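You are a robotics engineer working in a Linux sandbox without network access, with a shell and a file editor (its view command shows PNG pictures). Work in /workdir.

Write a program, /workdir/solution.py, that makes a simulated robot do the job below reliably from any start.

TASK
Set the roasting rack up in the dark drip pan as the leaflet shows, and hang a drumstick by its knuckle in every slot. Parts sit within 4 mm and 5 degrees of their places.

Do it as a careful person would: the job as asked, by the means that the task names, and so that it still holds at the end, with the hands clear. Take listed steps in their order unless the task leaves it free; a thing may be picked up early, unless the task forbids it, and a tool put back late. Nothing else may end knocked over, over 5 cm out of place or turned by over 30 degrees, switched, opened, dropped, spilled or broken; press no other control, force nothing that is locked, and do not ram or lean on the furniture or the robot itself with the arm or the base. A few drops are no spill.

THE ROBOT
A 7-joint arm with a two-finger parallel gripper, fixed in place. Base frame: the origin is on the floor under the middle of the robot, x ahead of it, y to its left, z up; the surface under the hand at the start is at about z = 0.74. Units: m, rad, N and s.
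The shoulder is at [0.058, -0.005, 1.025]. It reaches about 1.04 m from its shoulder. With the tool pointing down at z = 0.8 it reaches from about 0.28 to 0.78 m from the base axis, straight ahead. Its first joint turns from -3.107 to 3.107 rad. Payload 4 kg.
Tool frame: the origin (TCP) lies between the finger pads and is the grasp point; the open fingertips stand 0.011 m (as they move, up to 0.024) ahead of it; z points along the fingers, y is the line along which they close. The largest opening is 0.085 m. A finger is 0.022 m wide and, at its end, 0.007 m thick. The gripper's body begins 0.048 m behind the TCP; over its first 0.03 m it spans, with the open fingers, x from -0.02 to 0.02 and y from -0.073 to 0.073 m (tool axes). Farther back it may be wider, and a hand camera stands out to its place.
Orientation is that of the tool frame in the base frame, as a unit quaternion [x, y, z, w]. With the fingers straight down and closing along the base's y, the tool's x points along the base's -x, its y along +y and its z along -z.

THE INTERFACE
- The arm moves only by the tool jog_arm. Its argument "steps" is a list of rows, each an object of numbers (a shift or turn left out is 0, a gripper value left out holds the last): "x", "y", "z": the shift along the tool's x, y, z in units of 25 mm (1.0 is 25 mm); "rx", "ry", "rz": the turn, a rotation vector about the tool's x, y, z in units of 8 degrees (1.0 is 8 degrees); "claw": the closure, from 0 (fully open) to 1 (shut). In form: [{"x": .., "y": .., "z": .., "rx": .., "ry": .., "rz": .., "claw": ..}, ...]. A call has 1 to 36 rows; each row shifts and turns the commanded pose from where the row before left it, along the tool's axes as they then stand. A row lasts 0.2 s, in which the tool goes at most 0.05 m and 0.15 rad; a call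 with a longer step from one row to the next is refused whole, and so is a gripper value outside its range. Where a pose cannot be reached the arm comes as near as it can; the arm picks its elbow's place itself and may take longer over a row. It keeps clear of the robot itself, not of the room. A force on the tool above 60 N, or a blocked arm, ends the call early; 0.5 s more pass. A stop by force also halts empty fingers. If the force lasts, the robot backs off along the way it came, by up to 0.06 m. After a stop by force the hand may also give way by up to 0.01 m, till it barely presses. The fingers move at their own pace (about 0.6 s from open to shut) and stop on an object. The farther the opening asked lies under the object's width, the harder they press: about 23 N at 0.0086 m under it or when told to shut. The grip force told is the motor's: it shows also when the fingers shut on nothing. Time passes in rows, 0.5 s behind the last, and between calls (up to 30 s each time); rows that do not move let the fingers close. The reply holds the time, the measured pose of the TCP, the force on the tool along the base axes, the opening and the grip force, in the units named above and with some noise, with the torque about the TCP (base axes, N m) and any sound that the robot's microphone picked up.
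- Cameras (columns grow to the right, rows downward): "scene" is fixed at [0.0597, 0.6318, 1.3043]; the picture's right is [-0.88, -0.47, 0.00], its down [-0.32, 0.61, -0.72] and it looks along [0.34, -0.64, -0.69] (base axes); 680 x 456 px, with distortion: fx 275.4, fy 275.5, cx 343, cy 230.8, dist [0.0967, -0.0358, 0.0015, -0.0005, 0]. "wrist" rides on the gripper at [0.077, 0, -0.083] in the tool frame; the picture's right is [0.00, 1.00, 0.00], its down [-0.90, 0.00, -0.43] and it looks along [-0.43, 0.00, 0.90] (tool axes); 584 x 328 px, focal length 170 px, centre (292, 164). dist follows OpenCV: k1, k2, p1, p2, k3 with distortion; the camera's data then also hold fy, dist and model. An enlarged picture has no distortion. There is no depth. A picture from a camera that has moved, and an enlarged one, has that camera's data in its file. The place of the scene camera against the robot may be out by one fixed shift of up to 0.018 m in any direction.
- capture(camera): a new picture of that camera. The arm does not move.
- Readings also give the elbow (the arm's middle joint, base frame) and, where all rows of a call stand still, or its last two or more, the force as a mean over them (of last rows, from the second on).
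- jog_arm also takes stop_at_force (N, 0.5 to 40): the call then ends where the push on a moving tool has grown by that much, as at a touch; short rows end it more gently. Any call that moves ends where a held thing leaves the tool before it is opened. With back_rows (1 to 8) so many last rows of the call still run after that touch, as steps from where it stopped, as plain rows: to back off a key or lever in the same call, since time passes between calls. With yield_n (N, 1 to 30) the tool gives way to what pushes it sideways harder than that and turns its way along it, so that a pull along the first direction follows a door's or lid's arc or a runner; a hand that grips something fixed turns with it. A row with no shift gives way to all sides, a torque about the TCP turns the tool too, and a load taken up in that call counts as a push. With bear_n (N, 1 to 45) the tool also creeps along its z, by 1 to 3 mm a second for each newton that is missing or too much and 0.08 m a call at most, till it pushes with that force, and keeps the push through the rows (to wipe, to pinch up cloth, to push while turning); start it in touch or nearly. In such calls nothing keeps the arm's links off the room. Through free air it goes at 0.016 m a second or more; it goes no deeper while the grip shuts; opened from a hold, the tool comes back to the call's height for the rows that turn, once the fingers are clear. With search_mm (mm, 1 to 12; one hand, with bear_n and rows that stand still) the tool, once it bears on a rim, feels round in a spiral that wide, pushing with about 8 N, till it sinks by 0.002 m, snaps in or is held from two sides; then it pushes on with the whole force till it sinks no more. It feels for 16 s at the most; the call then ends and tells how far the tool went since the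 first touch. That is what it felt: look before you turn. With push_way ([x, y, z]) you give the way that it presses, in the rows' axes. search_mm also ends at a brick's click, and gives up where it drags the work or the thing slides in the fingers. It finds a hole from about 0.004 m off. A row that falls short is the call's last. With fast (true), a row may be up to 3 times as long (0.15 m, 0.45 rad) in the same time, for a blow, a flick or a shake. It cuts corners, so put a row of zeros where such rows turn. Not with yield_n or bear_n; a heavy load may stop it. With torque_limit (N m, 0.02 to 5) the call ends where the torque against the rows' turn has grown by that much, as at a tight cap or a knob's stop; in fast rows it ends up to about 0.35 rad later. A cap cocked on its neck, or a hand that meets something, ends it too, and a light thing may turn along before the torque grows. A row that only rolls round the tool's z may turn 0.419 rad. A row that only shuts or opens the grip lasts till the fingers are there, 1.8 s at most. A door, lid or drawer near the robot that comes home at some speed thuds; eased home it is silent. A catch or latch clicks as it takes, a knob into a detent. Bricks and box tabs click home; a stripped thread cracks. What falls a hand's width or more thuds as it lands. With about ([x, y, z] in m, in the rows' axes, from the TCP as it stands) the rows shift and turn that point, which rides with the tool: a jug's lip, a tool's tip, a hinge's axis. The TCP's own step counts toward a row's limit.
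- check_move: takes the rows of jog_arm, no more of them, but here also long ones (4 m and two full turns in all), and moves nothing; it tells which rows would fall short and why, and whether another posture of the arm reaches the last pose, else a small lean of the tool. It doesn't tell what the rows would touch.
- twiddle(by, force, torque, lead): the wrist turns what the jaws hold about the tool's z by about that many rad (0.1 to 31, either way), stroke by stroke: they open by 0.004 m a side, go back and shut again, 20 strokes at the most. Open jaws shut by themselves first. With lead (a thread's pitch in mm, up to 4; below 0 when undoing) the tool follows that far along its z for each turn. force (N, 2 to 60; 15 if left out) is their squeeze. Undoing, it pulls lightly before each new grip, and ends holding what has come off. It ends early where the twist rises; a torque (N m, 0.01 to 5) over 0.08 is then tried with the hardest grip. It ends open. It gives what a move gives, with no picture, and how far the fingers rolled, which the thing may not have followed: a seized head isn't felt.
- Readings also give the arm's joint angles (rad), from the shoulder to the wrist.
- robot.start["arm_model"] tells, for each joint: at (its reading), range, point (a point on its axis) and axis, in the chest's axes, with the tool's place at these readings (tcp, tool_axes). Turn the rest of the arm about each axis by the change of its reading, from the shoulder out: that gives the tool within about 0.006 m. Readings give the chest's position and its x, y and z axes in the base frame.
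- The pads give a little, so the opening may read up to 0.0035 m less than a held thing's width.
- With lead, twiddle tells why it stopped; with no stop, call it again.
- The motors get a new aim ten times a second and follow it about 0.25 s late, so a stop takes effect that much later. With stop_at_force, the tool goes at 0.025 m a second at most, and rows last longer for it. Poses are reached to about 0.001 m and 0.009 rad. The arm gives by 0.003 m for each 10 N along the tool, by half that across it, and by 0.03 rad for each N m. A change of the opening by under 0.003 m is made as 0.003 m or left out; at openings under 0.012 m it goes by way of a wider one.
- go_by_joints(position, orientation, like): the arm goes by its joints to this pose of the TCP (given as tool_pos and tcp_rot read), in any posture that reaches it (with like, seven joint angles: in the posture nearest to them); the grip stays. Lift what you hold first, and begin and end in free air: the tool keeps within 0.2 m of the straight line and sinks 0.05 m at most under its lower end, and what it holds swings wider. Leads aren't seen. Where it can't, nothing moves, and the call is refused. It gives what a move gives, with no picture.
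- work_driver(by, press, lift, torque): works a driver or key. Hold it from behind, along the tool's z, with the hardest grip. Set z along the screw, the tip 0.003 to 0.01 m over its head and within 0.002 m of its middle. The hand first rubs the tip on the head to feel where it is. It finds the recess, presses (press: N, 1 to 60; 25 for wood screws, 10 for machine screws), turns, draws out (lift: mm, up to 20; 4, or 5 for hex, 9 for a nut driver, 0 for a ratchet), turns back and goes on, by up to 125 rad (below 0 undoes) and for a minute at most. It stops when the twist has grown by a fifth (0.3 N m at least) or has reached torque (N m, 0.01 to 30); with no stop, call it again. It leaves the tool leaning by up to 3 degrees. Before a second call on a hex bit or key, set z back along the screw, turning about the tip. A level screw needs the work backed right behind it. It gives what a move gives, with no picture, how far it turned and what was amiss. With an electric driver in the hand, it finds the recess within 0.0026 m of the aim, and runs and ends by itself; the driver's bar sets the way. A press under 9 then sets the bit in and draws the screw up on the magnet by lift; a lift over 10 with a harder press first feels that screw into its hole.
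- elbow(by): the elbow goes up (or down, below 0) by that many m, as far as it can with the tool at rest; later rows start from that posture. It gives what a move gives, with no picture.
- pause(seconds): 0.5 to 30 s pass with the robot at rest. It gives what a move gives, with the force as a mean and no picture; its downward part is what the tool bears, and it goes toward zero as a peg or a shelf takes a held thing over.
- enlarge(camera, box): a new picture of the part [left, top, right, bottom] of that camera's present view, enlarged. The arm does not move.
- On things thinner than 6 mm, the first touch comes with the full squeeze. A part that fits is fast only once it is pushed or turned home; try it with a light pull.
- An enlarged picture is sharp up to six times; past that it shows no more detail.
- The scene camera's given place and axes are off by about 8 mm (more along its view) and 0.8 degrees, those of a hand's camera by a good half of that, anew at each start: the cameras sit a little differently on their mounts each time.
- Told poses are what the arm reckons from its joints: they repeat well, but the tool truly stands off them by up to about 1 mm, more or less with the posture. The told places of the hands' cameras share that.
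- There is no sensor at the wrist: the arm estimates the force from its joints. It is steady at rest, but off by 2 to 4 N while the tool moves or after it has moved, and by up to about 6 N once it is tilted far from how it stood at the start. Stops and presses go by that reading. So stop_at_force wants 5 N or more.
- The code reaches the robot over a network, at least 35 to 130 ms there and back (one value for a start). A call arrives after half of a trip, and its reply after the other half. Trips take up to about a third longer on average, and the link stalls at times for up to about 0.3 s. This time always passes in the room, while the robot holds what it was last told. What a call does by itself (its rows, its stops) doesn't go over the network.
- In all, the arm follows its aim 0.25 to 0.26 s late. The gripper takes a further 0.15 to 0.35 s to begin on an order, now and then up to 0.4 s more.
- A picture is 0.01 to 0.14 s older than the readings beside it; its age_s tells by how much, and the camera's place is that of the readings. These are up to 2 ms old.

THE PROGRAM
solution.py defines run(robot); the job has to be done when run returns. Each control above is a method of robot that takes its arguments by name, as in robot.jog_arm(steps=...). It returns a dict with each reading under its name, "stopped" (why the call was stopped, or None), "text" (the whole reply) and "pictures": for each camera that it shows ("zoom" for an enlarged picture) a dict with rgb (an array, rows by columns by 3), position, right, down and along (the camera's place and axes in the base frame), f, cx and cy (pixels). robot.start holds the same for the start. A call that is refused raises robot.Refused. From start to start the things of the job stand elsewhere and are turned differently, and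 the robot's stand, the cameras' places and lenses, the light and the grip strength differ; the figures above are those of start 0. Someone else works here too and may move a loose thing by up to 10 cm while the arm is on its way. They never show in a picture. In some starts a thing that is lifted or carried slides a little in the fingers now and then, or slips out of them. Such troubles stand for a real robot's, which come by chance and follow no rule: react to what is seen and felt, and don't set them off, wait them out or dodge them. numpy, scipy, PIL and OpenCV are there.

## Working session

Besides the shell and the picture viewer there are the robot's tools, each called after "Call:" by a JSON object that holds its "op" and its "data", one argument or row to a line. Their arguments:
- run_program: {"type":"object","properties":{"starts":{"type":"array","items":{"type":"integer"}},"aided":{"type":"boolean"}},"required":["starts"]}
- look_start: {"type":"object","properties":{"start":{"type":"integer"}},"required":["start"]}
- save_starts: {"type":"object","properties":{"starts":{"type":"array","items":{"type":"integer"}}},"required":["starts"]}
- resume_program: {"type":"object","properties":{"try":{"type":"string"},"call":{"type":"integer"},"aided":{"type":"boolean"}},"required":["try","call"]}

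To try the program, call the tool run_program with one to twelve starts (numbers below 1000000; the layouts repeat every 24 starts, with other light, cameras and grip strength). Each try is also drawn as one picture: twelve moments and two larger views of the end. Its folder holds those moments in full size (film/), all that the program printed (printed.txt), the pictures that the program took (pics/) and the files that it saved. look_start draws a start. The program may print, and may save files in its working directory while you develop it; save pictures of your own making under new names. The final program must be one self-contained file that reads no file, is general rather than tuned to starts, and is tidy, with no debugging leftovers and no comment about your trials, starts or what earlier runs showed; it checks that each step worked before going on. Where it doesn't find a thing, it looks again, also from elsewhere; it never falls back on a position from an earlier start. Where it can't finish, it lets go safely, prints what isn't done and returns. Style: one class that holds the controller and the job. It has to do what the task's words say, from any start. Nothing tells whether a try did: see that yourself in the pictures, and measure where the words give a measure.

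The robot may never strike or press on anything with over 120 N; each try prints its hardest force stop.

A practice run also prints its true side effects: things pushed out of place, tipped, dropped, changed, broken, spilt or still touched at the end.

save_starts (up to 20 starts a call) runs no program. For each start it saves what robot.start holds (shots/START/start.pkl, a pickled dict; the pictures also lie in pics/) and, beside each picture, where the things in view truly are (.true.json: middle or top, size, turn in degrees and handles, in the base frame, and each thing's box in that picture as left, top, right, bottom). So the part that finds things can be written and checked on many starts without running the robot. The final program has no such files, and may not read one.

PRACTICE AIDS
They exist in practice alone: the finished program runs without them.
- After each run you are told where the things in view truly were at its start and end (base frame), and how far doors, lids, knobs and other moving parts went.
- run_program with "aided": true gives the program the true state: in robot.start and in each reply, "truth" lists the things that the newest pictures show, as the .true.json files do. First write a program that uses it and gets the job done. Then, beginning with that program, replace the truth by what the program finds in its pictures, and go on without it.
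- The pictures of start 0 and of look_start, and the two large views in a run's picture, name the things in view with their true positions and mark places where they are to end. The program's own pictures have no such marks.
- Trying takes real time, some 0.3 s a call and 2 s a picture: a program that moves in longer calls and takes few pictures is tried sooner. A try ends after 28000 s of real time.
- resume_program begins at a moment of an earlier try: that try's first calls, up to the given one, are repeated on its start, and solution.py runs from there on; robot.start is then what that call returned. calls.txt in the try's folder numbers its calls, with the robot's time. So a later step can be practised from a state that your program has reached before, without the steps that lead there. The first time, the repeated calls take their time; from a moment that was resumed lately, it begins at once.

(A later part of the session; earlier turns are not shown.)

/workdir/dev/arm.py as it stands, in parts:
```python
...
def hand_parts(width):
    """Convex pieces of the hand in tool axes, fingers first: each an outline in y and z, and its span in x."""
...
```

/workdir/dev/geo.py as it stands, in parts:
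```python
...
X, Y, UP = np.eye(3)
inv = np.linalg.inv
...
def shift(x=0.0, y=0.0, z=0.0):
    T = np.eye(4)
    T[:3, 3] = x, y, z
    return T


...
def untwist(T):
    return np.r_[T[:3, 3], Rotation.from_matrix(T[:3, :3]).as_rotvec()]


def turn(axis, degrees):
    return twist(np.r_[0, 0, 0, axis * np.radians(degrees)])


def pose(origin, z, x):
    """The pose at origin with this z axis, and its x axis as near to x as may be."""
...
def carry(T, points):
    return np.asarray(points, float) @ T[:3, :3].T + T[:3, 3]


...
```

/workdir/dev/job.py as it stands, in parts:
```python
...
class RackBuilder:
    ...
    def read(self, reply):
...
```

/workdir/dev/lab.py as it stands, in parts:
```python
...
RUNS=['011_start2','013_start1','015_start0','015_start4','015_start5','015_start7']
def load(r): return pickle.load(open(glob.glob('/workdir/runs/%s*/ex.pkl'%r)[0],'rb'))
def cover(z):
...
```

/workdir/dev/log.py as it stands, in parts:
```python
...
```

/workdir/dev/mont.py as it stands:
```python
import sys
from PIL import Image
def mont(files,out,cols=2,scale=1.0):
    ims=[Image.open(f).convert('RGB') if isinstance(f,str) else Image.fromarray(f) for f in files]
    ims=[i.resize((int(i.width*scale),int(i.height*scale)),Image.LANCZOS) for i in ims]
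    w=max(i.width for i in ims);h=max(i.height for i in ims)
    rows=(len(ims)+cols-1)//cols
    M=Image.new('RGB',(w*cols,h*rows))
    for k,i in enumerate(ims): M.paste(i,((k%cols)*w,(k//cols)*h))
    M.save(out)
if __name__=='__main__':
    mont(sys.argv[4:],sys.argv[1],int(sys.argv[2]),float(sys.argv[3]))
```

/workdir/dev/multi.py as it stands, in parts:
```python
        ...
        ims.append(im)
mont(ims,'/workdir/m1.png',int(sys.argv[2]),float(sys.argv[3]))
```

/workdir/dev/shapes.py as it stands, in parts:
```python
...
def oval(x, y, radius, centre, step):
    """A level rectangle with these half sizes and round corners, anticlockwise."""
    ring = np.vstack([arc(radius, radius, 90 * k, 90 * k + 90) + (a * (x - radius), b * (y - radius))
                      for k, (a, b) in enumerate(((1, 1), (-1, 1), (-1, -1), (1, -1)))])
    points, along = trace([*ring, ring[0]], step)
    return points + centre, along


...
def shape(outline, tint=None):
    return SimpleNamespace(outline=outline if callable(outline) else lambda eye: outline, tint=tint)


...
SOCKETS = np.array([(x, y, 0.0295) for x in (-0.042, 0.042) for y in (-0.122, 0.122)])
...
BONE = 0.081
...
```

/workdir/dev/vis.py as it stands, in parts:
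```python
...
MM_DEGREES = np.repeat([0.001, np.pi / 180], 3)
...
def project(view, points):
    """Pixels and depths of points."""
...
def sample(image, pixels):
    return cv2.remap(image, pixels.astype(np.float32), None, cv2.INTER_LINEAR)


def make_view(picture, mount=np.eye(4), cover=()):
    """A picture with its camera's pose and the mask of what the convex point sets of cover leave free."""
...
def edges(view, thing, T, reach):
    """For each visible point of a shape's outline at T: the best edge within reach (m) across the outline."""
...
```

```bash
    def find_rack(self):
        """Looks where the pan is and which of its ends have a frame."""
        for view in self.views(self.pan, 0.38, carry(self.pan, corners((-0.1, -0.16, 0), (0.1, 0.16, 0.13)))):
            if self.spot_pan(view):
                fits = {end: self.fit_frame(view, self.pan @ shift(0, end * 0.122, 0.004)) for end in (1, -1)}
                self.frames = {end: inv(self.pan) @ frame for end, (frame, score) in fits.items() if score > 0.4}
                return
        raise RuntimeError("the pan isn't in sight")

    @staticmethod
    def fit_frame(view, feet):
        return best_fit([view], FRAME, [feet @ turn(X, lean) for lean in (-2, 0, 2)], (0.7, 0.7, 0, 1.5, 0, 0.3), REACHES[2:])

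    def spot_stand(self, view):
        """Follows the stand and the frames in it. Tells whether the view shows it."""
        stand, score = (None, 0) if self.stand is None else fit([view], STAND, self.stand, (5, 5, 0, 0, 0, 3))
        if score < 0.6:
            guesses = search(view, STAND, self.board @ shift(0, 0, 0.03), self.board, (0.5, 0.2), np.arange(-45, 45, 3), count=2)
            stand, score = best_fit([view], STAND, guesses, (5, 5, 0, 0, 0, 3))
        if score >= 0.6:
            fits = [self.fit_frame(view, stand @ shift(0, y, -0.025)) for y in (0.04, -0.04)]
            self.stand, self.spare_frames = stand, [frame for frame, score in fits if score > 0.4]
        return score >= 0.6

    def spot_plate(self, view):
        """Finds the plate where it lies. Tells whether the view shows it."""
        spread = (5, 5, 4, 4, 3, 3)
        plate, score = (None, 0) if self.plate is None else fit([view], PLATE, self.plate, spread, WIDE_REACHES)
        if score < 0.65:
            guesses = search(view, PLATE, self.board @ shift(0, 0, 0.003), self.board, (0.6, 0.25), np.arange(0, 180, 3), 3, 0.004)
            tilted = [T @ turn(X, a) @ turn(Y, b) for T in guesses for a, b in ((0, 0), (6, 0), (-6, 0), (0, 9), (0, -9))]
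            plate, score = best_fit([view], PLATE, tilted, spread, WIDE_REACHES)
        if score >= 0.65:
            self.plate = plate
        return score >= 0.65

    def spot_sticks(self, view):
        """Brings the list of lying drumsticks up to date where the view shows the board."""
        found, axis = [], np.outer(np.linspace(-0.03, 0.05, 9), UP)
        for guess in search(view, STICK, shift(0, 0, self.board[2, 3]) @ LYING, self.board, (0.5, 0.22), np.arange(0, 360, 6), 14, 0.004):
            stick, score = best_fit([view], STICK, [guess, guess @ turn(UP, 180)], (4, 0, 4, 0, 5, 0))
            if score > 0.55 and shows(view, carry(stick, SKIN)) > 0.85 and is_flesh(view, carry(stick, axis)):
                found.append((score, stick if stick[2, 1] > 0 else stick @ turn(UP, 180)))
        unseen = [T for T in self.lying if shows(view, carry(T, SKIN)) < 0.98]
        self.lying = []
        for stick in [stick for _, stick in sorted(found, key=lambda item: -item[0])] + unseen:
            if clearance(SimpleNamespace(boxes=[], sticks=self.lying), carry(stick, axis)) > 0.002:
                self.lying.append(stick)

    def follow_plate(self, view):
        """Follows the plate on its frames. Tells whether the view shows it there."""
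        plate, score = fit([view], PLATE, self.plate, (3, 3, 0, 0, 0, 1))
        if score > 0.5:
            self.plate = plate
        return score > 0.5

    # ------------------------------------------------------------ the rack

    def set_frame(self, end):
        self.grip(0.04)
        self.find_rack()
        if end not in self.frames:
            self.pick_frame()
            self.seat_frame(end)
            self.find_rack()
        if end not in self.frames:
            raise RuntimeError("the frame doesn't show in its sockets")

    def pick_frame(self):
        if not any(self.spot_stand(view) and self.spare_frames for view in self.views(self.board @ shift(0.22), 0.36)):
            raise RuntimeError("no frame shows in the stand")
        grasp = self.spare_frames[0] @ FRAME_GRASP
        self.travel(grasp @ shift(0, 0, -0.07), grasp, moved(grasp, 0.05 * UP))
        expected, points = self.spare_frames[0], carry(self.stand, corners((-0.06, -0.06, -0.03), (0.06, 0.06, 0.11)))
        if not (self.spot_stand(self.look(points)) and self.spare_frames) or gap(self.spare_frames[0], expected)[0] > 0.012:
            raise RuntimeError("the frame isn't where it was")
        frame = self.stand @ shift(0, np.copysign(0.04, (inv(self.stand) @ expected)[1, 3]), -0.025)
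        grasp, self.way_out = frame @ FRAME_GRASP, self.tool
        self.go(grasp @ shift(0, 0, -0.05))
        self.go(grasp, stop_at_force=12)
        self.take(frame, np.vstack([corners(*box) for box in FRAME_BOXES]), 0, (0.004, 0.01))
        self.spare_frames.pop(0)
        self.way_out = moved(self.tool, 0.045 * UP)
        self.back_out()

    def seat_frame(self, end):
        for x in (0, 0, 0.003, -0.003, 0):
            self.measure_frame(end)
            seat = self.pan @ shift(x, end * 0.122, 0.004)
            down = seat @ self.held.grasp
            self.go(moved(down, 0.05 * UP), moved(down, 0.036 * UP))
            self.way_out = moved(down, 0.05 * UP)
            self.jog(moved(down, 0.03 * UP), moved(down, -0.005 * UP), step=0.005, stop_at_force=10)
            if self.tool[2, 3] < down[2, 3] + 0.008:
                self.release(0.03)
                self.frames[end], self.way_out = inv(self.pan) @ seat, self.tool @ shift(0, 0, -0.07)
                self.back_out()
                return
            self.back_out()
        raise RuntimeError("the legs don't go into the sockets")

    def measure_frame(self, end):
        """Looks how the frame sits in the fingers, where its foot mirrors the board against the dark pan."""
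        for _ in range(3):
            pan = self.pan
            over = pan @ shift(-0.043, end * 0.085, 0.06) @ FRAME_GRASP
            self.travel(over, pan @ shift(0, end * 0.122) @ FRAME_GRASP)
            frame = self.tool @ inv(FRAME_GRASP)
            view = self.look(carry(frame, corners((-0.06, -0.01, -0.01), (-0.045, 0.01, 0.125))))
            view.free[2:-2, 2:-2] = 1
            slid = [frame @ shift(0, 0, 0.11 - drop) @ turn(Y, pitch) @ shift(0, 0, -0.11)
                    for drop in np.arange(0, 0.013, 0.002) for pitch in (0, -1.5, 1.5, -3, 3, -5, 5, -7, 7, -9, 9)]
            frame, score = best_fit([view], FRAME_END, slid, (2, 0.5, 1, 0.2, 1, 0), (0.003, 0.002, 0.001, 0.0007))
            if score > 0.5:
                self.held.grasp = inv(frame) @ self.tool
            seen, _, count = fit_pan([self.look(cover=[carry(frame, self.held.body)])], pan)
            if count >= 3 and gap(seen, pan)[0] < 0.003:
                return
            self.find_rack()
        raise RuntimeError("the pan doesn't stay in place")

    def set_plate(self):
        self.grip(0.04)
        self.find_rack()
        if len(self.frames) < 2:
            raise RuntimeError("a frame is missing")
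        self.pick_plate()
        self.seat_plate()
        self.check_plate()

    def pick_plate(self):
        if not any(self.spot_plate(view) for view in self.views(self.board @ shift(-0.33), 0.38)):
            raise RuntimeError("the plate isn't in sight")
        for _ in range(3):
            expected = self.plate
            grasps = [expected @ turn(UP, yaw) @ PLATE_GRASP for yaw in (0, 180)]
            grasp = max(grasps, key=lambda T: min(posture(self.arm, [moved(T, 0.13 * UP), T])[1], 0.3) + 0.1 * T[:3, 0] @ self.pan[:3, 1])
            self.plate = expected = grasp @ inv(PLATE_GRASP)
            self.travel(moved(grasp, 0.13 * UP), grasp)
            if not self.spot_plate(self.look()):
                raise RuntimeError("the plate isn't where it was")
            distance, angle = gap(self.plate, expected)
            if distance < 0.015 and angle < 8:
                break
        else:
            raise RuntimeError("the plate doesn't stay in place")
        grasp, self.way_out = self.plate @ PLATE_GRASP, moved(self.plate @ PLATE_GRASP, 0.07 * UP)
        self.go(moved(grasp, 0.04 * UP))
        self.go(grasp, stop_at_force=10)
        self.take(self.plate, PLATE.outline(UP)[0], 0, (0.009, 0.015))
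        self.plate = None
        self.back_out()

    def seat_plate(self):
        pins = np.mean([carry(frame, (0, 0, 0.133))[1] for frame in self.frames.values()])
        for x, y in ((0, 0), (0, 0), (0, 0.003), (0, -0.003), (0.002, 0), (-0.002, 0)):
            seats = [self.pan @ shift(x, y + pins) @ PLATE_SEAT @ turn(UP, yaw) for yaw in (0, 180)]
            seat = max(seats, key=lambda T: min(posture(self.arm, [T @ PLATE_GRASP])[1], 0.3) + 0.1 * T[:3, 1] @ self.pan[:3, 1])
            self.measure_plate()
            self.travel(moved(seat @ self.held.grasp, 0.05 * UP), seat @ self.held.grasp)
            self.measure_plate()
            down = seat @ self.held.grasp
            self.go(moved(down, 0.02 * UP))
            self.way_out = moved(down, 0.05 * UP)
            self.jog(moved(down, 0.015 * UP), moved(down, -0.005 * UP), step=0.005, stop_at_force=10)
            self.measure_plate()
            plate = inv(seat) @ self.tool @ inv(self.held.grasp)
            if carry(plate, corners(*PLATE_BOXES[0]))[:, 2].max() < 0.006:
                self.plate = seat
                self.release(0.03)
                self.back_out()
                return
            self.back_out()
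        raise RuntimeError("the plate doesn't go onto the pins")

    def measure_plate(self):
        """Looks how the plate sits in the fingers."""
        plate = self.tool @ inv(self.held.grasp)
        slid = [plate @ shift(0, 0, 0.012 - drop) @ turn(X, pitch) @ shift(0, 0, -0.012) for drop in (0, 0.005) for pitch in (0, -4, 4, -9, 9)]
        plate, score = best_fit([self.look()], PLATE, slid, (1, 3, 3, 3, 1, 1))
        if score < 0.5:
            raise RuntimeError("the plate doesn't show in the fingers")
        self.held.grasp = inv(plate) @ self.tool

    def check_plate(self):
        """Looks at the plate from both sides, and gives its shift and turn from its place on the pan."""
        views = []
        for yaw in (-70, 70):
            self.face(self.pan @ shift(0, 0, 0.06), 0.32, yaw, 30)
            hidden = [carry(self.plate, corners(*PLATE_BOXES[0]))] + [carry(T, SKIN) for T in self.room().sticks]
            views.append(self.look(carry(self.pan, corners((-0.085, -0.1425, 0), (0.085, 0.1425, 0.13)))))
        plate, score = fit(views, PLATE, self.plate, (3, 3, 3, 2, 2, 2))
        for view in views:
            hide(view, hidden)
        self.pan = fit_pan(views, self.pan)[0]
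        off = untwist(inv(self.pan @ PLATE_SEAT) @ (plate if plate[:3, 1] @ self.pan[:3, 1] > 0 else plate @ turn(UP, 180)))
        if score < 0.5 or abs(off[2]) > 0.004 or np.degrees(np.abs(off[3:]).max()) > 2:
            raise RuntimeError("the plate doesn't sit on the frames")
        self.plate = self.pan @ PLATE_SEAT @ twist(off * (1, 1, 0, 0, 0, 1))
        return off

    def centre_plate(self):
        """Shifts the plate to the middle of the play that it has on the frames."""
        for _ in range(3):
            off = self.check_plate()
            if abs(off[1]) < 0.0025:
                return
            self.nudge(self.plate @ shift(0, 0, 0.008), X, 0.022, 0.008, -off[1] * self.plate[:3, 1])
        raise RuntimeError("the plate doesn't stay in the middle")

    def nudge(self, tips, across, opening, pinch, by):
        """Pinches what stands between the fingertips at a pose, closing across an axis of it, and shifts that."""
        tools = [tips @ shift(0, 0, finger_tip(pinch)) @ pose((0, 0, 0), -UP, way * np.cross(UP, across)) for way in (1, -1)]
        down = max(tools, key=lambda T: posture(self.arm, [moved(T, 0.04 * UP), T])[1])
        self.grip(opening)
        self.travel(moved(down, 0.04 * UP), down)
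        self.way_out = self.tool
        self.go(moved(down, 0.02 * UP))
        self.go(down, step=0.01, stop_at_force=6)
        self.grip(pinch)
        self.jog(moved(self.tool, by), step=0.003)
        self.grip(opening)
        self.way_out = moved(self.tool, 0.04 * UP)
        self.back_out()

    # ------------------------------------------------------------ the drumsticks

    def fill(self, side):
        """Hangs a drumstick in each slot of a side, and sets the knuckles right."""
        for _ in range(3):
            for y in SLOTS:
                self.attempt("a drumstick", self.hang, side, y)
            self.attempt("setting the knuckles right", self.dress, side)
            if all((side, y) in self.hung for y in SLOTS):
                return

    def hang(self, side, y):
        if (side, y) in self.hung:
            return
        self.pick_stick(side)
        outward = side * self.plate[:3, 0]
        down = self.plan_hang(side, y)
        self.travel(moved(down, 0.06 * outward + 0.015 * UP), down)
        view = self.look()
        self.measure_stick(view)
        hide(view, [carry(self.tool @ inv(self.held.grasp), SKIN)])
        if not self.follow_plate(view):
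            raise RuntimeError("the plate isn't where it was")
        down, grasp = self.plan_hang(side, y), self.held.grasp
        self.go(moved(down, 0.04 * outward + 0.005 * UP))
        self.way_out = moved(down, 0.06 * outward + 0.005 * UP)
        self.go(moved(down, 0.005 * UP), step=0.01, stop_at_force=7)
        self.measure_stick(self.look())
        slid = (self.tool @ inv(self.held.grasp) @ KNUCKLE_AT - self.tool @ inv(grasp) @ KNUCKLE_AT)[:3, 3]
        if np.linalg.norm(slid) > 0.008:
            raise RuntimeError("it slid in the fingers")
        self.go(moved(down, (0.001 - slid[2]) * UP))
        self.release(0.051)
        self.way_out = self.tool @ shift(0, 0, -0.06)
        self.back_out()
        knuckle = self.find_knuckle(self.look(), side, y)
        if knuckle is not None:
            self.hung[side, y] = knuckle
        else:
            self.inspect()
        if (side, y) not in self.hung:
            raise RuntimeError("it doesn't hang in its slot")

    def pick_stick(self, side):
        """Takes a drumstick by its belly and lifts it, with the camera over its knuckle if there is room."""
        self.grip(0.058)
        plan = self.plan_pick(side)
        for _ in range(4):
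            if plan is None:
                for x in (side * 0.22, -side * 0.22, 0):
                    for view in self.views(self.board @ shift(x), 0.34):
                        self.spot_sticks(view)
                        plan = self.plan_pick(side)
                        if plan:
                            break
                    if plan:
                        break
                else:
                    raise RuntimeError("no drumstick is in reach")
            expected = plan[1]
            self.travel(moved(expected, 0.08 * UP), expected)
            self.spot_sticks(self.look())
            plan = self.plan_pick(side, near=expected)
            if plan and gap(plan[1], expected)[0] < 0.015 and gap(plan[1], expected)[1] < 15:
                break
        else:
            raise RuntimeError("the drumsticks don't stay in place")
        stick, down = plan
        self.way_out = moved(down, 0.08 * UP)
        self.go(moved(down, 0.04 * UP))
        self.go(down, step=0.02, stop_at_force=10)
        self.take(stick, SKIN, 0.0365, (0.0385, 0.048))
        self.lying = [T for T in self.lying if T is not stick]
        self.back_out()
        self.measure_stick(self.look())

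    def plan_pick(self, side, near=None):
        """The lying drumstick that is best to take next and the tool's pose on it, or None."""
        def rank(stick):
            x, y, _ = carry(inv(self.pan), stick[:3, 3])
            return near is None or gap(stick, near)[0] > 0.03, x * side < 0, -y

        hand = hand_points(0.058)
        handy = [(0, pitch, roll) for roll in (0, 10, -10) for pitch in ((8, 4, 0) if side > 0 else (4, 0))]
        makeshift = list(itertools.product((0, 180), (0, -15, -30, -45), (0, 20, -20, 40, -40)))
        for options, stick in itertools.product((handy, makeshift), sorted(self.lying, key=rank)):
            room = self.room(without=stick)
            for flip, pitch, roll in options:
                down = stick @ turn(UP, roll) @ turn(Y, flip) @ turn(X, pitch) @ STICK_GRASP
                way = [moved(down, height * UP) for height in (0.08, 0.05, 0.025, 0)]
                if (clearance(room, swept(hand[hand[:, 2] < -0.03], way)) > 0.008 and clearance(room, swept(hand, way)) > 0.001
                        and posture(self.arm, way[::3])[1] > 0.1):
                    return stick, down
        return None

    def measure_stick(self, view):
        """Looks how the drumstick sits in the fingers."""
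        stick = self.tool @ inv(self.held.grasp)
        slid = [stick @ shift(0, -abs(pitch) / 6000) @ turn(X, pitch) for pitch in (0, *range(-60, 61, 8))]
        stick, score = best_fit([view], STICK, slid, (1, 2, 2, 6, 1.5, 2), (0.008, 0.006, 0.004, 0.003, 0.002, 0.0015))
        if score < 0.5:
            raise RuntimeError("the drumstick doesn't show in the fingers")
        self.held.grasp = inv(stick) @ self.tool

    def plan_hang(self, side, y):
        """The tool's pose that sets the held knuckle on a slot, as upright as leaves room for the fingers to open."""
        room, open_room, hand = self.room(), self.room(without=self.plate), hand_points(0.051)
        slot = self.plate @ shift(side * (KNUCKLE_X - 0.002), y, KNUCKLE_Z) @ turn(UP, -90 * side)
        outward, plans = side * self.plate[:3, 0], []
        for tilt, roll in itertools.product((10, 13, 16, 20, 25, 30, 35), range(-20, 51, 10)):
            stick = slot @ turn(X, tilt) @ turn(UP, -side * roll) @ inv(KNUCKLE_AT)
            down = stick @ self.held.grasp
            margin = posture(self.arm, [moved(down, 0.06 * outward + 0.015 * UP), down])[1]
            if margin > 0.08:
                free = min(clearance(room, swept(hand, [down, moved(down, 0.03 * outward)])),
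                           clearance(open_room, swept(SKIN, [stick, moved(stick, 0.015 * outward)])))
                if free > 0.0015:
                    ease = 1000 * min(free, 0.004) + 20 * min(margin, 0.22) - 0.12 * tilt - 0.02 * abs(roll)
                    plans.append((ease + 0.5 * (gap(down, self.tool)[1] < 5), down))
        if not plans:
            raise RuntimeError("it can't be hung as it is held")
        return max(plans, key=lambda plan: plan[0])[1]

    def free_place(self):
        """The tool's pose that lays the held drumstick on the board, clear of the rest and with its knuckle to the pan."""
        room, hand, plans = self.room(), hand_points(0.058), []
        others = SimpleNamespace(boxes=room.boxes[1:], sticks=room.sticks)
        for side, x, y, flip in itertools.product((-1, 1), (0.215, 0.3), np.arange(-0.11, 0.111, 0.01), (0, 180)):
            stick = self.board @ shift(side * x, y) @ turn(UP, -90 * side) @ LYING @ turn(UP, flip)
            down = stick @ self.held.grasp
            if down[2, 2] < -0.3:
                free = min(clearance(others, carry(stick, SKIN)), 0.02)
                plans.append((free - 0.02 * gap(stick, self.held.home)[0], down))
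        for _, down in sorted(plans, key=lambda plan: -plan[0]):
            way = [moved(down, 0.06 * UP), down]
            if posture(self.arm, way)[1] > 0.08 and clearance(others, swept(hand, way)) > 0.001:
                return down
        return self.held.home @ STICK_GRASP

    def find_knuckle(self, view, side, y):
        """The pose, in the plate's axes, of the knuckle that a view shows on a slot, or None."""
        guesses = [self.plate @ shift(side * x, y, KNUCKLE_Z) @ turn(UP, yaw)
                   for x in np.arange(0.028, 0.053, 0.004) for yaw in (60, 90, 120)]
        knuckle, score = best_fit([view], KNUCKLE, guesses, (2, 1.5, 0, 0, 0, 20), REACHES[2:])
        top = np.c_[arc(0.006, 0.004, 0, 315, 8), np.full(8, 0.005)]
        return inv(self.plate) @ knuckle if score > 0.6 and is_flesh(view, carry(knuckle, top)) else None

    def inspect(self):
        """Looks from above which slots have a knuckle, and where."""
        for view in self.views(self.plate, 0.26, carry(self.plate, corners(*PLATE_BOXES[0])), yaw=80):
            if self.follow_plate(view):
                found = {(side, y): self.find_knuckle(view, side, y) for side in (-1, 1) for y in SLOTS}
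                self.hung = {slot: knuckle for slot, knuckle in found.items() if knuckle is not None}
                return
        raise RuntimeError("the plate isn't in sight")

    def dress(self, side):
        """Shifts the knuckles of a side along their slots to where the leaflet has them."""
        for _ in range(4):
            self.inspect()
            astray = [knuckle for (s, _), knuckle in self.hung.items() if s == side and abs(side * knuckle[0, 3] - KNUCKLE_X) > 0.002]
            if not astray:
                return
            for knuckle in astray:
                width = 2 * np.hypot(0.0135 * knuckle[1, 0], 0.01 * knuckle[1, 1])
                self.nudge(self.plate @ shift(*knuckle[:2, 3], 0.002), Y, 0.037, width - 0.004,
                           (side * KNUCKLE_X - knuckle[0, 3]) * self.plate[:3, 0])
        raise RuntimeError("a knuckle doesn't stay in its place")


def run(robot):
    RackBuilder(robot).build()
E
python - <<'E'
s=open('/workdir/dev/vis.py').read()
s=s.replace('''    view.free[2:-2, 2:-2] = 1
    for points in cover:
        hull = cv2.convexHull(np.int32(project(view, points)[0]))
        cv2.fillConvexPoly(view.free, hull, 0)
        cv2.polylines(view.free, [hull], True, 0, 3 + int(view.f / 60))
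    return view
''','''    view.free[2:-2, 2:-2] = 1
    hide(view, cover)
    return view


def hide(view, cover):
    for points in cover:
        hull = cv2.convexHull(np.int32(project(view, points)[0]))
        cv2.fillConvexPoly(view.free, hull, 0)
        cv2.polylines(view.free, [hull], True, 0, 3 + int(view.f / 60))
''')
open('/workdir/dev/vis.py','w').write(s)
E
cat > log.py <<'E'


# ======================= DEV ONLY
import pickle,sys,time,traceback,builtins
LOG=open('log.txt','w'); np.set_printoptions(precision=1,suppress=True,linewidth=200)
def log(*a): builtins.print(*a,file=LOG,flush=True)
def print(*a): builtins.print(*a); log('PRINT',*a)
def truepose(t):
    c=np.array(t['centre'],float); T=shift(*c)@turn(UP,t['yaw']); n=t['name']
    if 'drumstick' in n and 'leaf' not in n: return T@turn(X,t['tilt'])@shift(0,0,0.0615-BONE)
    return T@shift(0,0,-.015 if 'pan' in n else -.0665 if 'leg' in n else -.0095 if 'plate' in n else .015 if 'stand' in n else 0)
def er(A,B):
    return min((untwist(inv(A)@B@turn(UP,a))/MM_DEGREES for a in(0,180)),key=lambda e:np.abs(e[3:]).sum())
_fit,_best,_fitpan=fit,best_fit,fit_pan; DEPTH=[0]; J=[None]
NAMES={id(v):k for k,v in list(globals().items()) if isinstance(v,SimpleNamespace)}
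TRUE={'RIM':'dark drip pan','STAND':'frame stand','FRAME':'steel leg frame','FRAME_END':'steel leg frame','PLATE':'slotted steel plate','STICK':'chicken drumstick','KNUCKLE':'chicken drumstick'}
def report(views,thing,T,s,extra=''):
    n=NAMES[id(thing)]; v=views[-1]; ts=[truepose(t)@(KNUCKLE_AT if n=='KNUCKLE' else np.eye(4)) for t in getattr(v,'truth',None) or [] if t['name']==TRUE[n]]
    if hasattr(v,'k'): J[0].fits.append((v.k,n,T,s))
    who=sys._getframe(2).f_code.co_name
    if who=='spot_sticks' or who=='fit_pan': return
    log('    fit',getattr(v,'k','-'),n,who,'%.2f'%s,er(min(ts,key=lambda A:gap(A,T)[0]),T) if ts else T[:3,3]*1000,extra)
def fit(views,thing,T,*a):
    r=_fit(views,thing,T,*a)
    if not DEPTH[0]: report(views,thing,*r)
    return r
def best_fit(views,thing,*a):
    DEPTH[0]+=1; r=_best(views,thing,*a); DEPTH[0]-=1; report(views,thing,*r); return r
def fit_pan(views,guess,loose=0.):
    r=_fitpan(views,guess,loose); report(views,RIM,r[0],r[2],untwist(r[1])/MM_DEGREES if loose else ''); return r
class Dev(RackBuilder):
    def read(s,reply):
        s.truth=reply.get('truth') or getattr(s,'truth',None); s.clock=reply['clock']; s.force=reply.get('gripper_force')
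        s.calls=getattr(s,'calls',0)+1
        if reply.get('stopped') or reply.get('sound'): log('    STOP',s.clock,reply.get('stopped'),reply.get('sound',''))
        return super().read(reply)
    def look(s,*a,**k):
        v=super().look(*a,**k); v.truth=s.robot.last.get('truth'); v.k=len(s.pics); p=dict(s.robot.last['pictures'].get('zoom') or s.robot.last['pictures']['wrist'])
        p['jpg']=cv2.imencode('.png',p.pop('rgb'))[1]; p.update(T=s.tool,w=s.width,truth=v.truth,mount=s.mount,who=sys._getframe(1).f_code.co_name,call=s.robot.n); s.pics.append(p)
        if v.truth:
            for t in v.truth:
                same=[o for o in s.seen if o['name']==t['name']]
                if same and t['centre'][2]<.8 and not s.held and min(np.linalg.norm(np.subtract(o['centre'],t['centre'])) for o in same)>.012 and ('drumstick' not in t['name'] or len(same)>=8): log('    MOVED',t['name'],t['centre'],t['yaw'],t['tilt'])
            s.seen+=[t for t in v.truth if t not in s.seen]
        return v
    def spot_sticks(s,v):
        super().spot_sticks(v); ts=[truepose(t) for t in v.truth or [] if t['name']=='chicken drumstick' and t['centre'][2]<.81]
        log('    sticks',v.k,len(s.lying),'true',len(ts),[int(1000*min(gap(T,A)[0] for A in s.lying)) for T in ts] if s.lying else '')
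    def inspect(s):
        super().inspect(); log('    knuckles',{(a,int(b*1000)):round(1000*abs(float(K[0,3])),1) for (a,b),K in s.hung.items()})
    def take(s,*a):
        super().take(*a); log('    took w %.1f F %s'%(s.width*1000,s.force))
    def measure_stick(s,v):
        super().measure_stick(v); log('    inhand',untwist(STICK_GRASP@inv(s.held.grasp))/MM_DEGREES)
    def plan_hang(s,side,y):
        d=super().plan_hang(side,y); S=inv(s.plate)@d@inv(s.held.grasp); log('    plan tilt %.0f roll %.0f m %.2f'%(np.degrees(np.arccos(S[2,2])),np.degrees(np.arcsin(S[1,1])),posture(s.arm,[d])[1])); return d
    def check_plate(s):
        o=super().check_plate(); log('    plate off',o/MM_DEGREES); return o
def wrap(n):
    f=getattr(Dev,n)
    def g(s,*a,**k):
        log(n,[x for x in a if isinstance(x,(int,float))],'t=%.0f call=%d'%(s.clock,s.robot.n)); 
        if n in('set_frame','set_plate','hang','dress','centre_plate'): s.states[s.robot.n]=pickle.dumps({k:getattr(s,k) for k in STATE})
        return f(s,*a,**k)
    setattr(Dev,n,g)
STATE='arm lens camera mount board pan stand plate spare_frames frames lying hung'.split()
for n in 'survey set_frame pick_frame seat_frame set_plate pick_plate seat_plate hang dress nudge centre_plate put_down recover'.split(): wrap(n)
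class Proxy:
    def __init__(s,r): s.r=r; s.n=0; s.start=r.start; s.Refused=r.Refused
    def __getattr__(s,n):
        def f(**k):
            s.n+=1
            try: s.last=getattr(s.r,n)(**k)
            except s.Refused as e: log('    REFUSED',n,str(e)[:200]); raise
            return s.last
        return f
def run(robot):
    t=time.time(); s=Dev.__new__(Dev); J[0]=s; s.pics=[]; s.fits=[]; s.seen=[]; s.states={}
    try:
        s.__init__(Proxy(robot)); s.build()
    except Exception: print(traceback.format_exc())
    finally:
        log('END t=%.0f calls=%d pics=%d real=%.0f cpu=%.0f'%(s.clock,s.robot.n,len(s.pics),time.time()-t,time.process_time()))
        pickle.dump(dict(pics=s.pics,fits=s.fits,states=s.states),open('ex.pkl','wb'))
E
cat > mk.py <<'E'
import sys
parts=['geo','shapes','vis','arm','job']+sys.argv[1:]
s=''.join(open('/workdir/dev/%s.py'%f).read().rstrip('\n').lstrip('\n')+'\n\n\n' for f in parts).rstrip('\n')+'\n'
open('/workdir/solution.py','w').write(s); compile(s,'solution.py','exec'); print(len(s.splitlines()),'lines')
E
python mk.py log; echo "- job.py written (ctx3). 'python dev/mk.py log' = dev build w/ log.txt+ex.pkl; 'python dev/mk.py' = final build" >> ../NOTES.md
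```

```text
1244 lines
```

Call:
{"op": "run_program", "data": {
  "starts": [7],
  "aided": true
}}

```text
start 7: the program ran to its end; ended at 264 s after 126 calls; force stops 0; side effects: none; picture: runs/017_start7/film.png
truly, at the start (base frame, m): dark drip pan middle [0.551, 0.304, 0.767], turned -46.0 degrees; steel leg frame middle [0.788, 0.046, 0.824], turned -46.0 degrees; steel leg frame middle [0.845, 0.102, 0.824], turned -46.0 degrees; slotted steel plate middle [0.219, 0.561, 0.764], turned -138.0 degrees; chicken drumstick middle [0.336, 0.365, 0.77], turned 48.0 degrees; chicken drumstick middle [0.392, 0.412, 0.77], turned 45.0 degrees; chicken drumstick middle [0.442, 0.463, 0.77], turned 40.0 degrees; chicken drumstick middle [0.501, 0.516, 0.77], turned 44.0 degrees; chicken drumstick middle [0.611, 0.088, 0.77], turned -140.0 degrees; chicken drumstick middle [0.655, 0.142, 0.77], turned -134.0 degrees; chicken drumstick middle [0.716, 0.192, 0.77], turned -136.0 degrees; chicken drumstick middle [0.766, 0.242, 0.77], turned -132.0 degrees; green cutting board middle [0.551, 0.304, 0.746], turned -46.0 degrees; frame stand middle [0.818, 0.076, 0.767], turned -46.0 degrees
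truly, at the end (base frame, m): dark drip pan middle [0.551, 0.304, 0.767], turned -46.0 degrees; steel leg frame middle [0.788, 0.046, 0.824], turned -45.0 degrees; steel leg frame middle [0.848, 0.106, 0.823], turned -45.0 degrees; slotted steel plate middle [0.551, 0.303, 0.794], turned 135.0 degrees; chicken drumstick middle [0.336, 0.365, 0.77], turned 48.0 degrees; chicken drumstick middle [0.392, 0.412, 0.77], turned 45.0 degrees; chicken drumstick middle [0.442, 0.463, 0.77], turned 40.0 degrees; chicken drumstick middle [0.501, 0.516, 0.77], turned 44.0 degrees; chicken drumstick middle [0.611, 0.088, 0.77], turned -140.0 degrees; chicken drumstick middle [0.655, 0.142, 0.77], turned -134.0 degrees; chicken drumstick middle [0.716, 0.192, 0.77], turned -136.0 degrees; chicken drumstick middle [0.766, 0.242, 0.77], turned -132.0 degrees; green cutting board middle [0.551, 0.304, 0.746], turned -46.0 degrees; drumstick rack leaflet middle [0.761, 0.54, 0.873], turned -55.0 degrees
Trouble with the far frame: the pan doesn't stay in place
Trouble with the plate: the plate doesn't sit on the frames
Trouble with the plate: the pan isn't in sight
Trouble with the plate: the pan isn't in sight
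Trouble with the plate: the pan isn't in sight
Trouble with the plate: the pan isn't in sight
Not done: the plate.
Not done: the rack isn't set up and no drumstick hangs.
```

```bash
cd /workdir; cat > dev/see.py <<'E'
# see.py RUN cols scale k1 k2 ... : pictures of a dev run with their fits drawn
import pickle,sys,glob
for f in ('geo','shapes','vis','arm'): exec(open('/workdir/dev/%s.py'%f).read())
sys.path.insert(0,'/workdir/dev')
from mont import mont
np.set_printoptions(precision=2,suppress=True,linewidth=170)
def load(r): return pickle.load(open(sorted(glob.glob('/workdir/runs/%s*/ex.pkl'%r))[-1],'rb'))
def V(p,mount=None,hand=True):
    p=dict(p,rgb=cv2.imdecode(p['jpg'],1))
    v=make_view(p,p['mount'] if mount is None else mount,[carry(p['T'],[(x,*q) for x in sp for q in o]) for o,sp in hand_parts(p['w'])[:12]] if hand else []); v.rgb=p['rgb']; v.truth=p['truth']; return v
def draw(v,items,scale=1):
    im=cv2.resize(v.rgb,None,fx=scale,fy=scale,interpolation=cv2.INTER_CUBIC)
    for k,(sh,T) in enumerate(items):
        p,_=sh.outline(carry(inv(T),v.pose[:3,3]))
        if len(p):
          for q in (project(v,carry(T,p))[0]+.5)*scale-.5:
            if np.abs(q).max()<5000: cv2.circle(im,tuple(np.int32(q*8).tolist()),7,((255,0,0),(0,0,255),(255,0,255))[k%3],-1,cv2.LINE_AA,3)
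    return im
def truepose(t):
    c=np.array(t['centre'],float); T=shift(*c)@turn(UP,t['yaw']); n=t['name']
    if 'drumstick' in n and 'leaf' not in n: return T@turn(X,t['tilt'])@shift(0,0,0.0615-BONE)
    return T@shift(0,0,-.015 if 'pan' in n else -.0665 if 'leg' in n else -.0095 if 'plate' in n else .015 if 'stand' in n else 0)
def truth(v,name): return [truepose(t) for t in v.truth if t['name']==name]
def er(A,B): return min((untwist(inv(A)@B@turn(UP,a))/MM_DEGREES for a in(0,180)),key=lambda e:np.abs(e[3:]).sum())
if __name__=='__main__':
    ims=[]; D=None
    for k in sys.argv[4:]:
        if D is None or ':' in k: D=load(k.split(':')[0] if ':' in k else sys.argv[1])
        k=int(k.split(':')[-1]); im=draw(V(D['pics'][k]),[(globals()[n],T) for j,n,T,s in D['fits'] if j==k and s>.3],float(sys.argv[3]))
        cv2.putText(im,str(k),(4,16),0,.55,(255,255,0),2); ims.append(im)
    mont(ims,'/workdir/m1.png',int(sys.argv[2]),1)
E
head -90 runs/017_start7/log.txt | cut -c1-150
```

```text
survey [] t=0 call=0
    fit - RIM search_pan 0.60 [531.1 296.5 752. ] 
    fit 0 RIM search_pan 0.75 [6.4 0.3 0.  0.  0.  0.2] 
    fit 0 RIM survey 4.00 [ 6.5  3.1  0.   0.   0.  -0.1] 
    sticks 2 8 true 8 [9, 8, 9, 9, 5, 5, 6, 7]
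    sticks 7 8 true 8 [7, 7, 7, 8, 9, 9, 9, 9]
    fit 6 RIM survey 16.00 [1.8 0.9 0.  0.  0.  0.5] [-2.9  2.3  1.2 -0.  -0.1 -0.5]
set_frame [1] t=30 call=15
    fit 8 RIM spot_pan 3.00 [1.7 0.5 0.  0.  0.  0.4] 
    fit 8 FRAME fit_frame 0.38 [-348.9   51.5   -1.5    1.4    0.     0.4] 
    fit 8 FRAME fit_frame 0.50 [-347.2 -113.2   -1.5   -1.6   -0.     0.4] 
pick_frame [] t=35 call=18
    fit 9 STAND spot_stand 0.82 [ 3.3 -1.   0.   0.   0.   0.4] 
    fit 9 FRAME fit_frame 0.75 [ 2.7  1.6 -0.5  2.   0.   0.4] 
    fit 9 FRAME fit_frame 0.70 [ 2.7  1.3 -0.5  1.8  0.   0.4] 
    fit 10 STAND spot_stand 0.82 [ 2.1 -0.9  0.   0.   0.   0.4] 
    fit 10 FRAME fit_frame 0.89 [ 1.6  1.4 -0.5  1.6  0.   0.4] 
    fit 10 FRAME fit_frame 0.70 [ 1.7  1.3 -0.5  1.4  0.   0.3] 
    took w 6.8 F 29.7
seat_frame [1] t=48 call=26
    fit 11 FRAME_END measure_frame 0.94 [ 2.4  0.8  0.4 -0.   0.7 -0.5] 
    fit 12 RIM measure_frame 2.00 [ 0.5  0.3  0.   0.   0.  -0. ] 
    fit 13 RIM spot_pan 2.00 [2.  0.3 0.  0.  0.  0.6] 
    fit 13 RIM search_pan 0.54 [ 3.9 -3.2  0.   0.   0.   0.2] 
    fit 13 RIM spot_pan 2.00 [2.2 0.5 0.  0.  0.  0.6] 
    fit 14 RIM spot_pan 4.00 [2.1 1.  0.  0.  0.  0.4] 
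    fit 14 FRAME fit_frame 0.29 [-187.    86.1 -194.5    1.8    0.8   45.5] 
    fit 14 FRAME fit_frame 0.51 [ -13.1  -85.  -194.5    0.9    0.4   45.3] 
    fit 15 FRAME_END measure_frame 0.94 [ 1.5  0.7 -0.4  0.1  0.8  0.4] 
    fit 16 RIM measure_frame 0.00 [2.1 1.  0.  0.  0.  0.4] 
    fit 17 RIM spot_pan 2.00 [1.4 0.6 0.  0.  0.  0.2] 
    fit 17 RIM search_pan 0.56 [ 4.1 -2.8  0.   0.   0.   0.3] 
    fit 17 RIM spot_pan 2.00 [1.9 0.6 0.  0.  0.  0.3] 
    fit 18 RIM spot_pan 0.00 [2.1 1.  0.  0.  0.  0.4] 
    fit 18 RIM search_pan 0.46 [ 5.  -3.1  0.   0.   0.   0.3] 
    fit 19 RIM spot_pan 4.00 [1.7 0.4 0.  0.  0.  0.4] 
    fit 19 FRAME fit_frame 0.22 [-187.1  -85.6 -194.5   -0.5    0.2  -44.6] 
    fit 19 FRAME fit_frame 0.47 [ -15.6   87.9 -194.5   -0.1    0.   -44.5] 
    fit 20 FRAME_END measure_frame 0.94 [ 1.9 -0.  -0.4  0.2  1.1  0.2] 
    fit 21 RIM measure_frame 2.00 [1.2 0.7 0.  0.  0.  0.3] 
    fit 22 RIM spot_pan 2.00 [1.9 0.5 0.  0.  0.  0.4] 
    fit 22 RIM search_pan 0.56 [ 4.1 -3.3  0.   0.   0.   0.3] 
    fit 22 RIM spot_pan 2.00 [2.6 0.4 0.  0.  0.  0.7] 
    fit 23 RIM spot_pan 4.00 [2.3 0.9 0.  0.  0.  0.5] 
    fit 23 FRAME fit_frame 0.27 [-186.5   89.3 -194.5   -2.2   -0.9   44.5] 
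    fit 23 FRAME fit_frame 0.48 [ -15.4  -84.7 -194.5    1.1    0.4   44.5] 
PRINT Trouble with the far frame: the pan doesn't stay in place
recover [] t=102 call=51
put_down [] t=102 call=51
set_frame [1] t=111 call=56
    fit 24 RIM spot_pan 3.00 [2.2 0.1 0.  0.  0.  0.5] 
    fit 24 FRAME fit_frame 0.41 [-346.7   52.    -0.5    1.2   -0.    -0.6] 
    fit 24 FRAME fit_frame 0.48 [-349.  -107.4   -1.5    3.8   -0.    -0.5] 
set_frame [-1] t=118 call=59
    fit 25 RIM spot_pan 3.00 [2.3 0.2 0.  0.  0.  0.5] 
    fit 25 FRAME fit_frame 0.40 [-346.7   52.2   -0.5    1.3   -0.    -0.6] 
    fit 25 FRAME fit_frame 0.48 [-348.4 -107.4   -1.5   -1.1    0.    -0.5] 
set_plate [] t=120 call=62
    fit 26 RIM spot_pan 3.00 [2.2 0.3 0.  0.  0.  0.5] 
    fit 26 FRAME fit_frame 0.41 [-346.6   52.4   -0.5    1.4   -0.    -0.6] 
    fit 26 FRAME fit_frame 0.46 [-348.9 -107.3   -1.5   -1.     0.    -0.5] 
pick_plate [] t=122 call=65
    fit 27 PLATE spot_plate 0.82 [-0.9  1.9 -0.2 -0.7 -0.6 -0.6] 
    fit 28 PLATE spot_plate 0.92 [-1.3  2.   1.3  0.  -0.2 -0.5] 
    took w 12.0 F 29.8
seat_plate [] t=137 call=73
    fit 29 PLATE measure_plate 0.92 [-1.3  1.1  1.   0.4 -0.3 -0.3] 
    fit 30 PLATE measure_plate 0.96 [-1.7  0.2  0.8 -0.6  0.  -0.5] 
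    fit 31 PLATE measure_plate 0.96 [-1.5  0.   0.7  0.1  0.2 -0.4] 
    MOVED slotted steel plate [0.551, 0.303, 0.794] 135.0 0
    fit 33 PLATE check_plate 0.15 [-3.8 -0.  97.3 -0.1 -0.2 -0.8] 
    fit 33 RIM check_plate 0.00 [2.2 0.3 0.  0.  0.  0.5] 
PRINT Trouble with the plate: the plate doesn't sit on the frames
recover [] t=171 call=90
set_plate [] t=171 call=90
    fit 34 RIM spot_pan 0.00 [2.2 0.3 0.  0.  0.  0.5] 
    fit 34 RIM search_pan 0.39 [ 2.  -8.3  0.   0.   0.  -0.9] 
    fit 35 RIM spot_pan 0.00 [2.2 0.3 0.  0.  0.  0.5] 
    fit 35 RIM search_pan 0.45 [ 5.6 -1.2  0.   0.   0.   0.2] 
    fit 36 RIM spot_pan 0.00 [2.2 0.3 0.  0.  0.  0.5] 
    fit 36 RIM search_pan 0.39 [  1.7 -13.3   0.    0.    0.   -0.8] 
    fit 37 RIM spot_pan 0.00 [2.2 0.3 0.  0.  0.  0.5] 
    fit 37 RIM search_pan 0.38 [ 1.3 -0.6  0.   0.   0.   0.4] 
PRINT Trouble with the plate: the pan isn't in sight
recover [] t=197 call=99
set_plate [] t=197 call=99
    fit 38 RIM spot_pan 0.00 [2.2 0.3 0.  0.  0.  0.5] 
    fit 38 RIM search_pan 0.40 [ 2.4 -7.2  0.   0.   0.  -0.8] 
    fit 39 RIM spot_pan 0.00 [2.2 0.3 0.  0.  0.  0.5] 
    fit 39 RIM search_pan 0.40 [  3.9 -13.2   0.    0.    0.   -1. ] 
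```

```bash
cd /workdir; python dev/see.py 017_start7 3 1 1 3 5 6 8 11 12 13 16
```

```text
(no output)
```

View /workdir/m1.png

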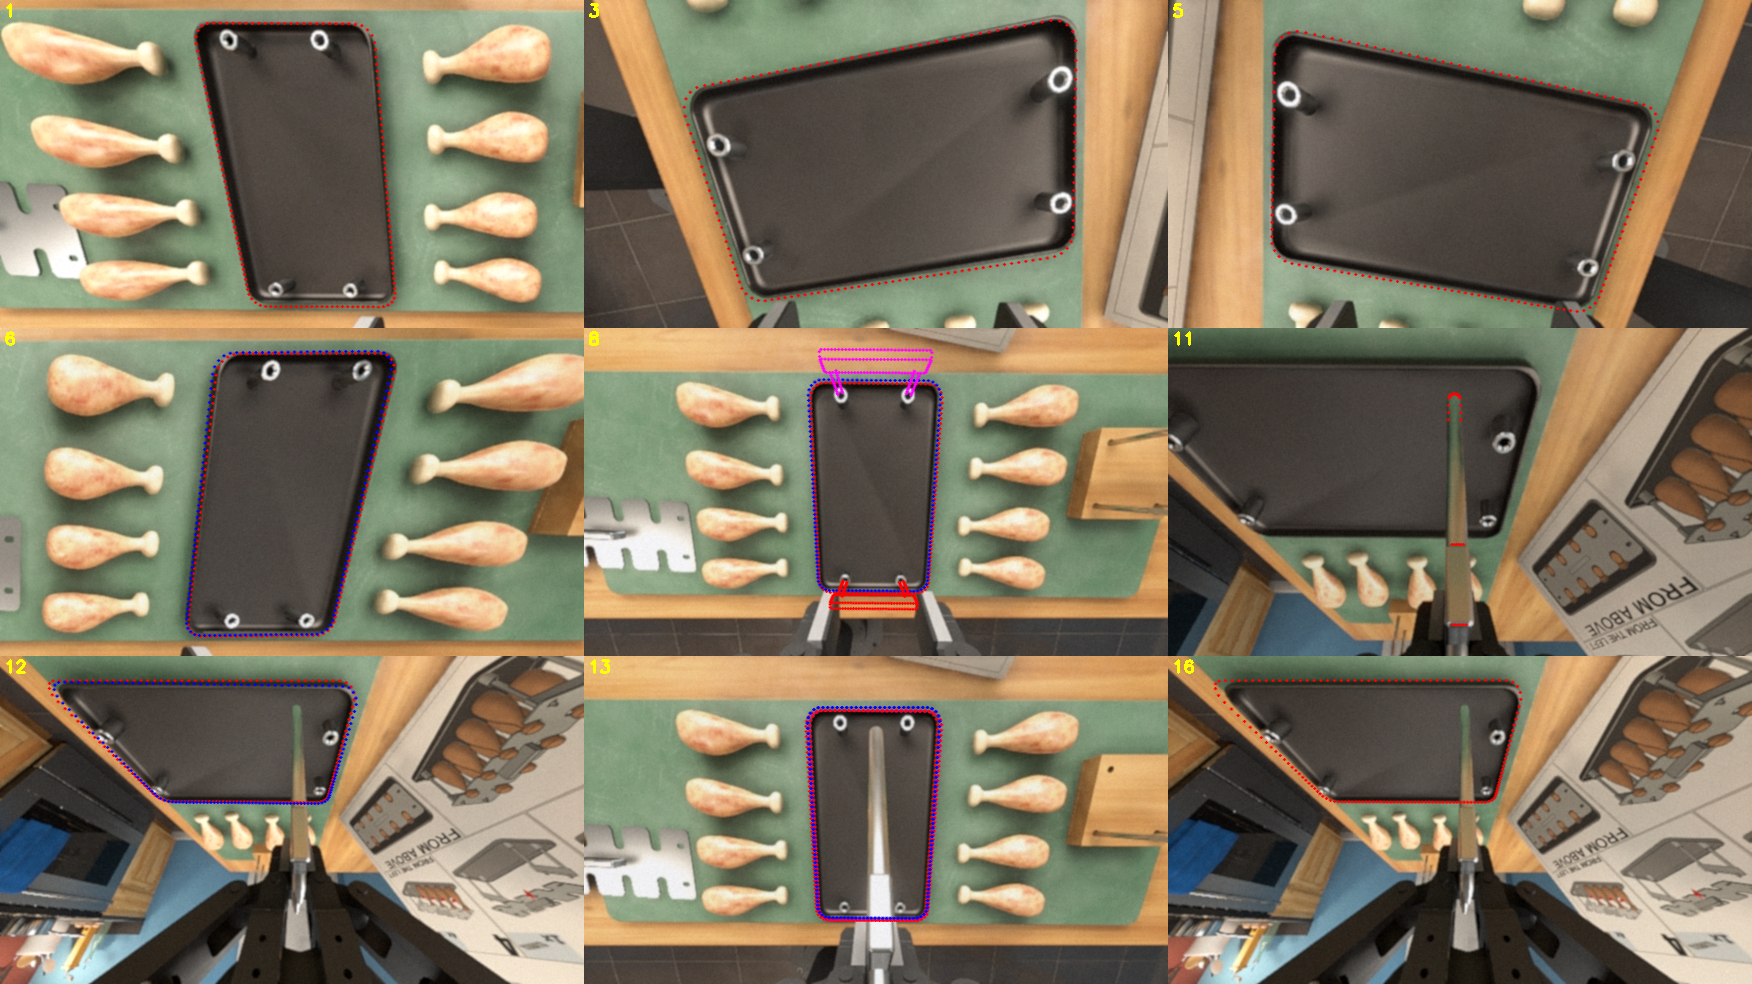

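```bash
cd /workdir; cat > /tmp/t7.py <<'E'
__name__='x'; exec(open('/workdir/dev/see.py').read())
import os
D=load('017_start7'); m=D['pics'][8]['mount']; pan=[T for j,n,T,s in D['fits'] if j==6 and n=='RIM'][-1]
vs=[V(D['pics'][k],m) for k in (1,3,4,5,6)]
def sock(view,T):
    x, y = np.meshgrid(*2 * [np.arange(-32, 33) * 0.0005])
    pixels = project(view, carry(T, np.dstack([x, y, 0 * x])))[0]
    radius = np.hypot(x, y)[12:-12, 12:-12]
    ring = np.float32((radius > 0.0045) & (radius < 0.008))
    im=np.log(sample(view.image, pixels).mean(2) + 40)
    match = cv2.matchTemplate(im, ring, cv2.TM_CCOEFF_NORMED)
    _, score, _, (column, row) = cv2.minMaxLoc(match)
    return score,(column-12)/2,(row-12)/2,cv2.remap(view.rgb,pixels.astype(np.float32),None,cv2.INTER_CUBIC)
ims=[]
for v in vs+[V(D['pics'][k],m) for k in (8,11,12)]:
    o=[sock(v,pan@shift(*s)) for s in SOCKETS]; print('f %.0f'%v.f,' | '.join('%.2f %.1f %.1f'%a[:3] for a in o)); ims+=[a[3] for a in o]
mont(ims,'/workdir/m1.png',16,1.8)
# rim size
data=[(v,pan) for v in vs]
M=pickle.load(open('/workdir/dev/mounts.pkl','rb'))
for r in M:
    O=pickle.load(open(glob.glob('/workdir/runs/%s*/ex.pkl'%r)[0],'rb')); data+=[(make_view(O['cal%d'%k],M[r][0]),M[r][1]) for k in range(5)]
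x=np.array([83,140,18,18.])
def sh(x): return shape(oval(x[0]/1e3,x[1]/1e3,x[2]/1e3,(0,0,x[3]/1e3),.006),tint=(-1,-1,-1))
from scipy.optimize import minimize
def cost(x):
    c=0
    for v,P in data:
        e=edges(v,sh(x),P,.004); c+=np.mean(np.minimum(np.abs(e.offset/e.per_metre*1000),2)*e.weight+2*(1-e.weight))
    return c/len(data)
o=minimize(cost,x,method='Nelder-Mead',options=dict(initial_simplex=np.vstack([x,x+np.diag([1,1,3,3])]),xatol=.1,fatol=.002)); print(o.x,o.fun,cost([85,142.5,18,20]))
E
python /tmp/t7.py
```

```text
f 311 0.67 0.0 0.5 | 0.75 0.0 0.0 | 0.72 0.0 0.0 | 0.80 -0.5 0.0
f 269 0.77 0.0 0.0 | 0.84 0.0 0.0 | 0.74 0.0 0.0 | 0.81 0.5 0.0
f 358 0.62 0.5 0.0 | 0.81 0.5 0.0 | 0.70 0.0 0.0 | 0.80 0.5 -0.5
f 268 0.75 0.0 0.0 | 0.84 0.0 0.0 | 0.72 0.0 0.0 | 0.82 0.5 0.0
f 311 0.74 0.5 0.0 | 0.76 0.5 0.0 | 0.73 0.0 0.0 | 0.72 -0.5 0.0
f 244 0.56 -0.5 0.5 | 0.75 0.0 -0.5 | 0.69 0.0 -0.5 | 0.75 0.0 -0.5
f 252 0.24 3.5 6.0 | 0.77 0.0 0.0 | 0.32 0.0 0.0 | 0.68 -0.5 -0.5
f 170 0.38 0.0 0.0 | 0.73 0.0 0.0 | 0.29 2.5 6.0 | 0.57 -0.5 -1.0
[ 82.69 139.43  17.38  18.63] 0.4920976081877364 1.669097757370669
```

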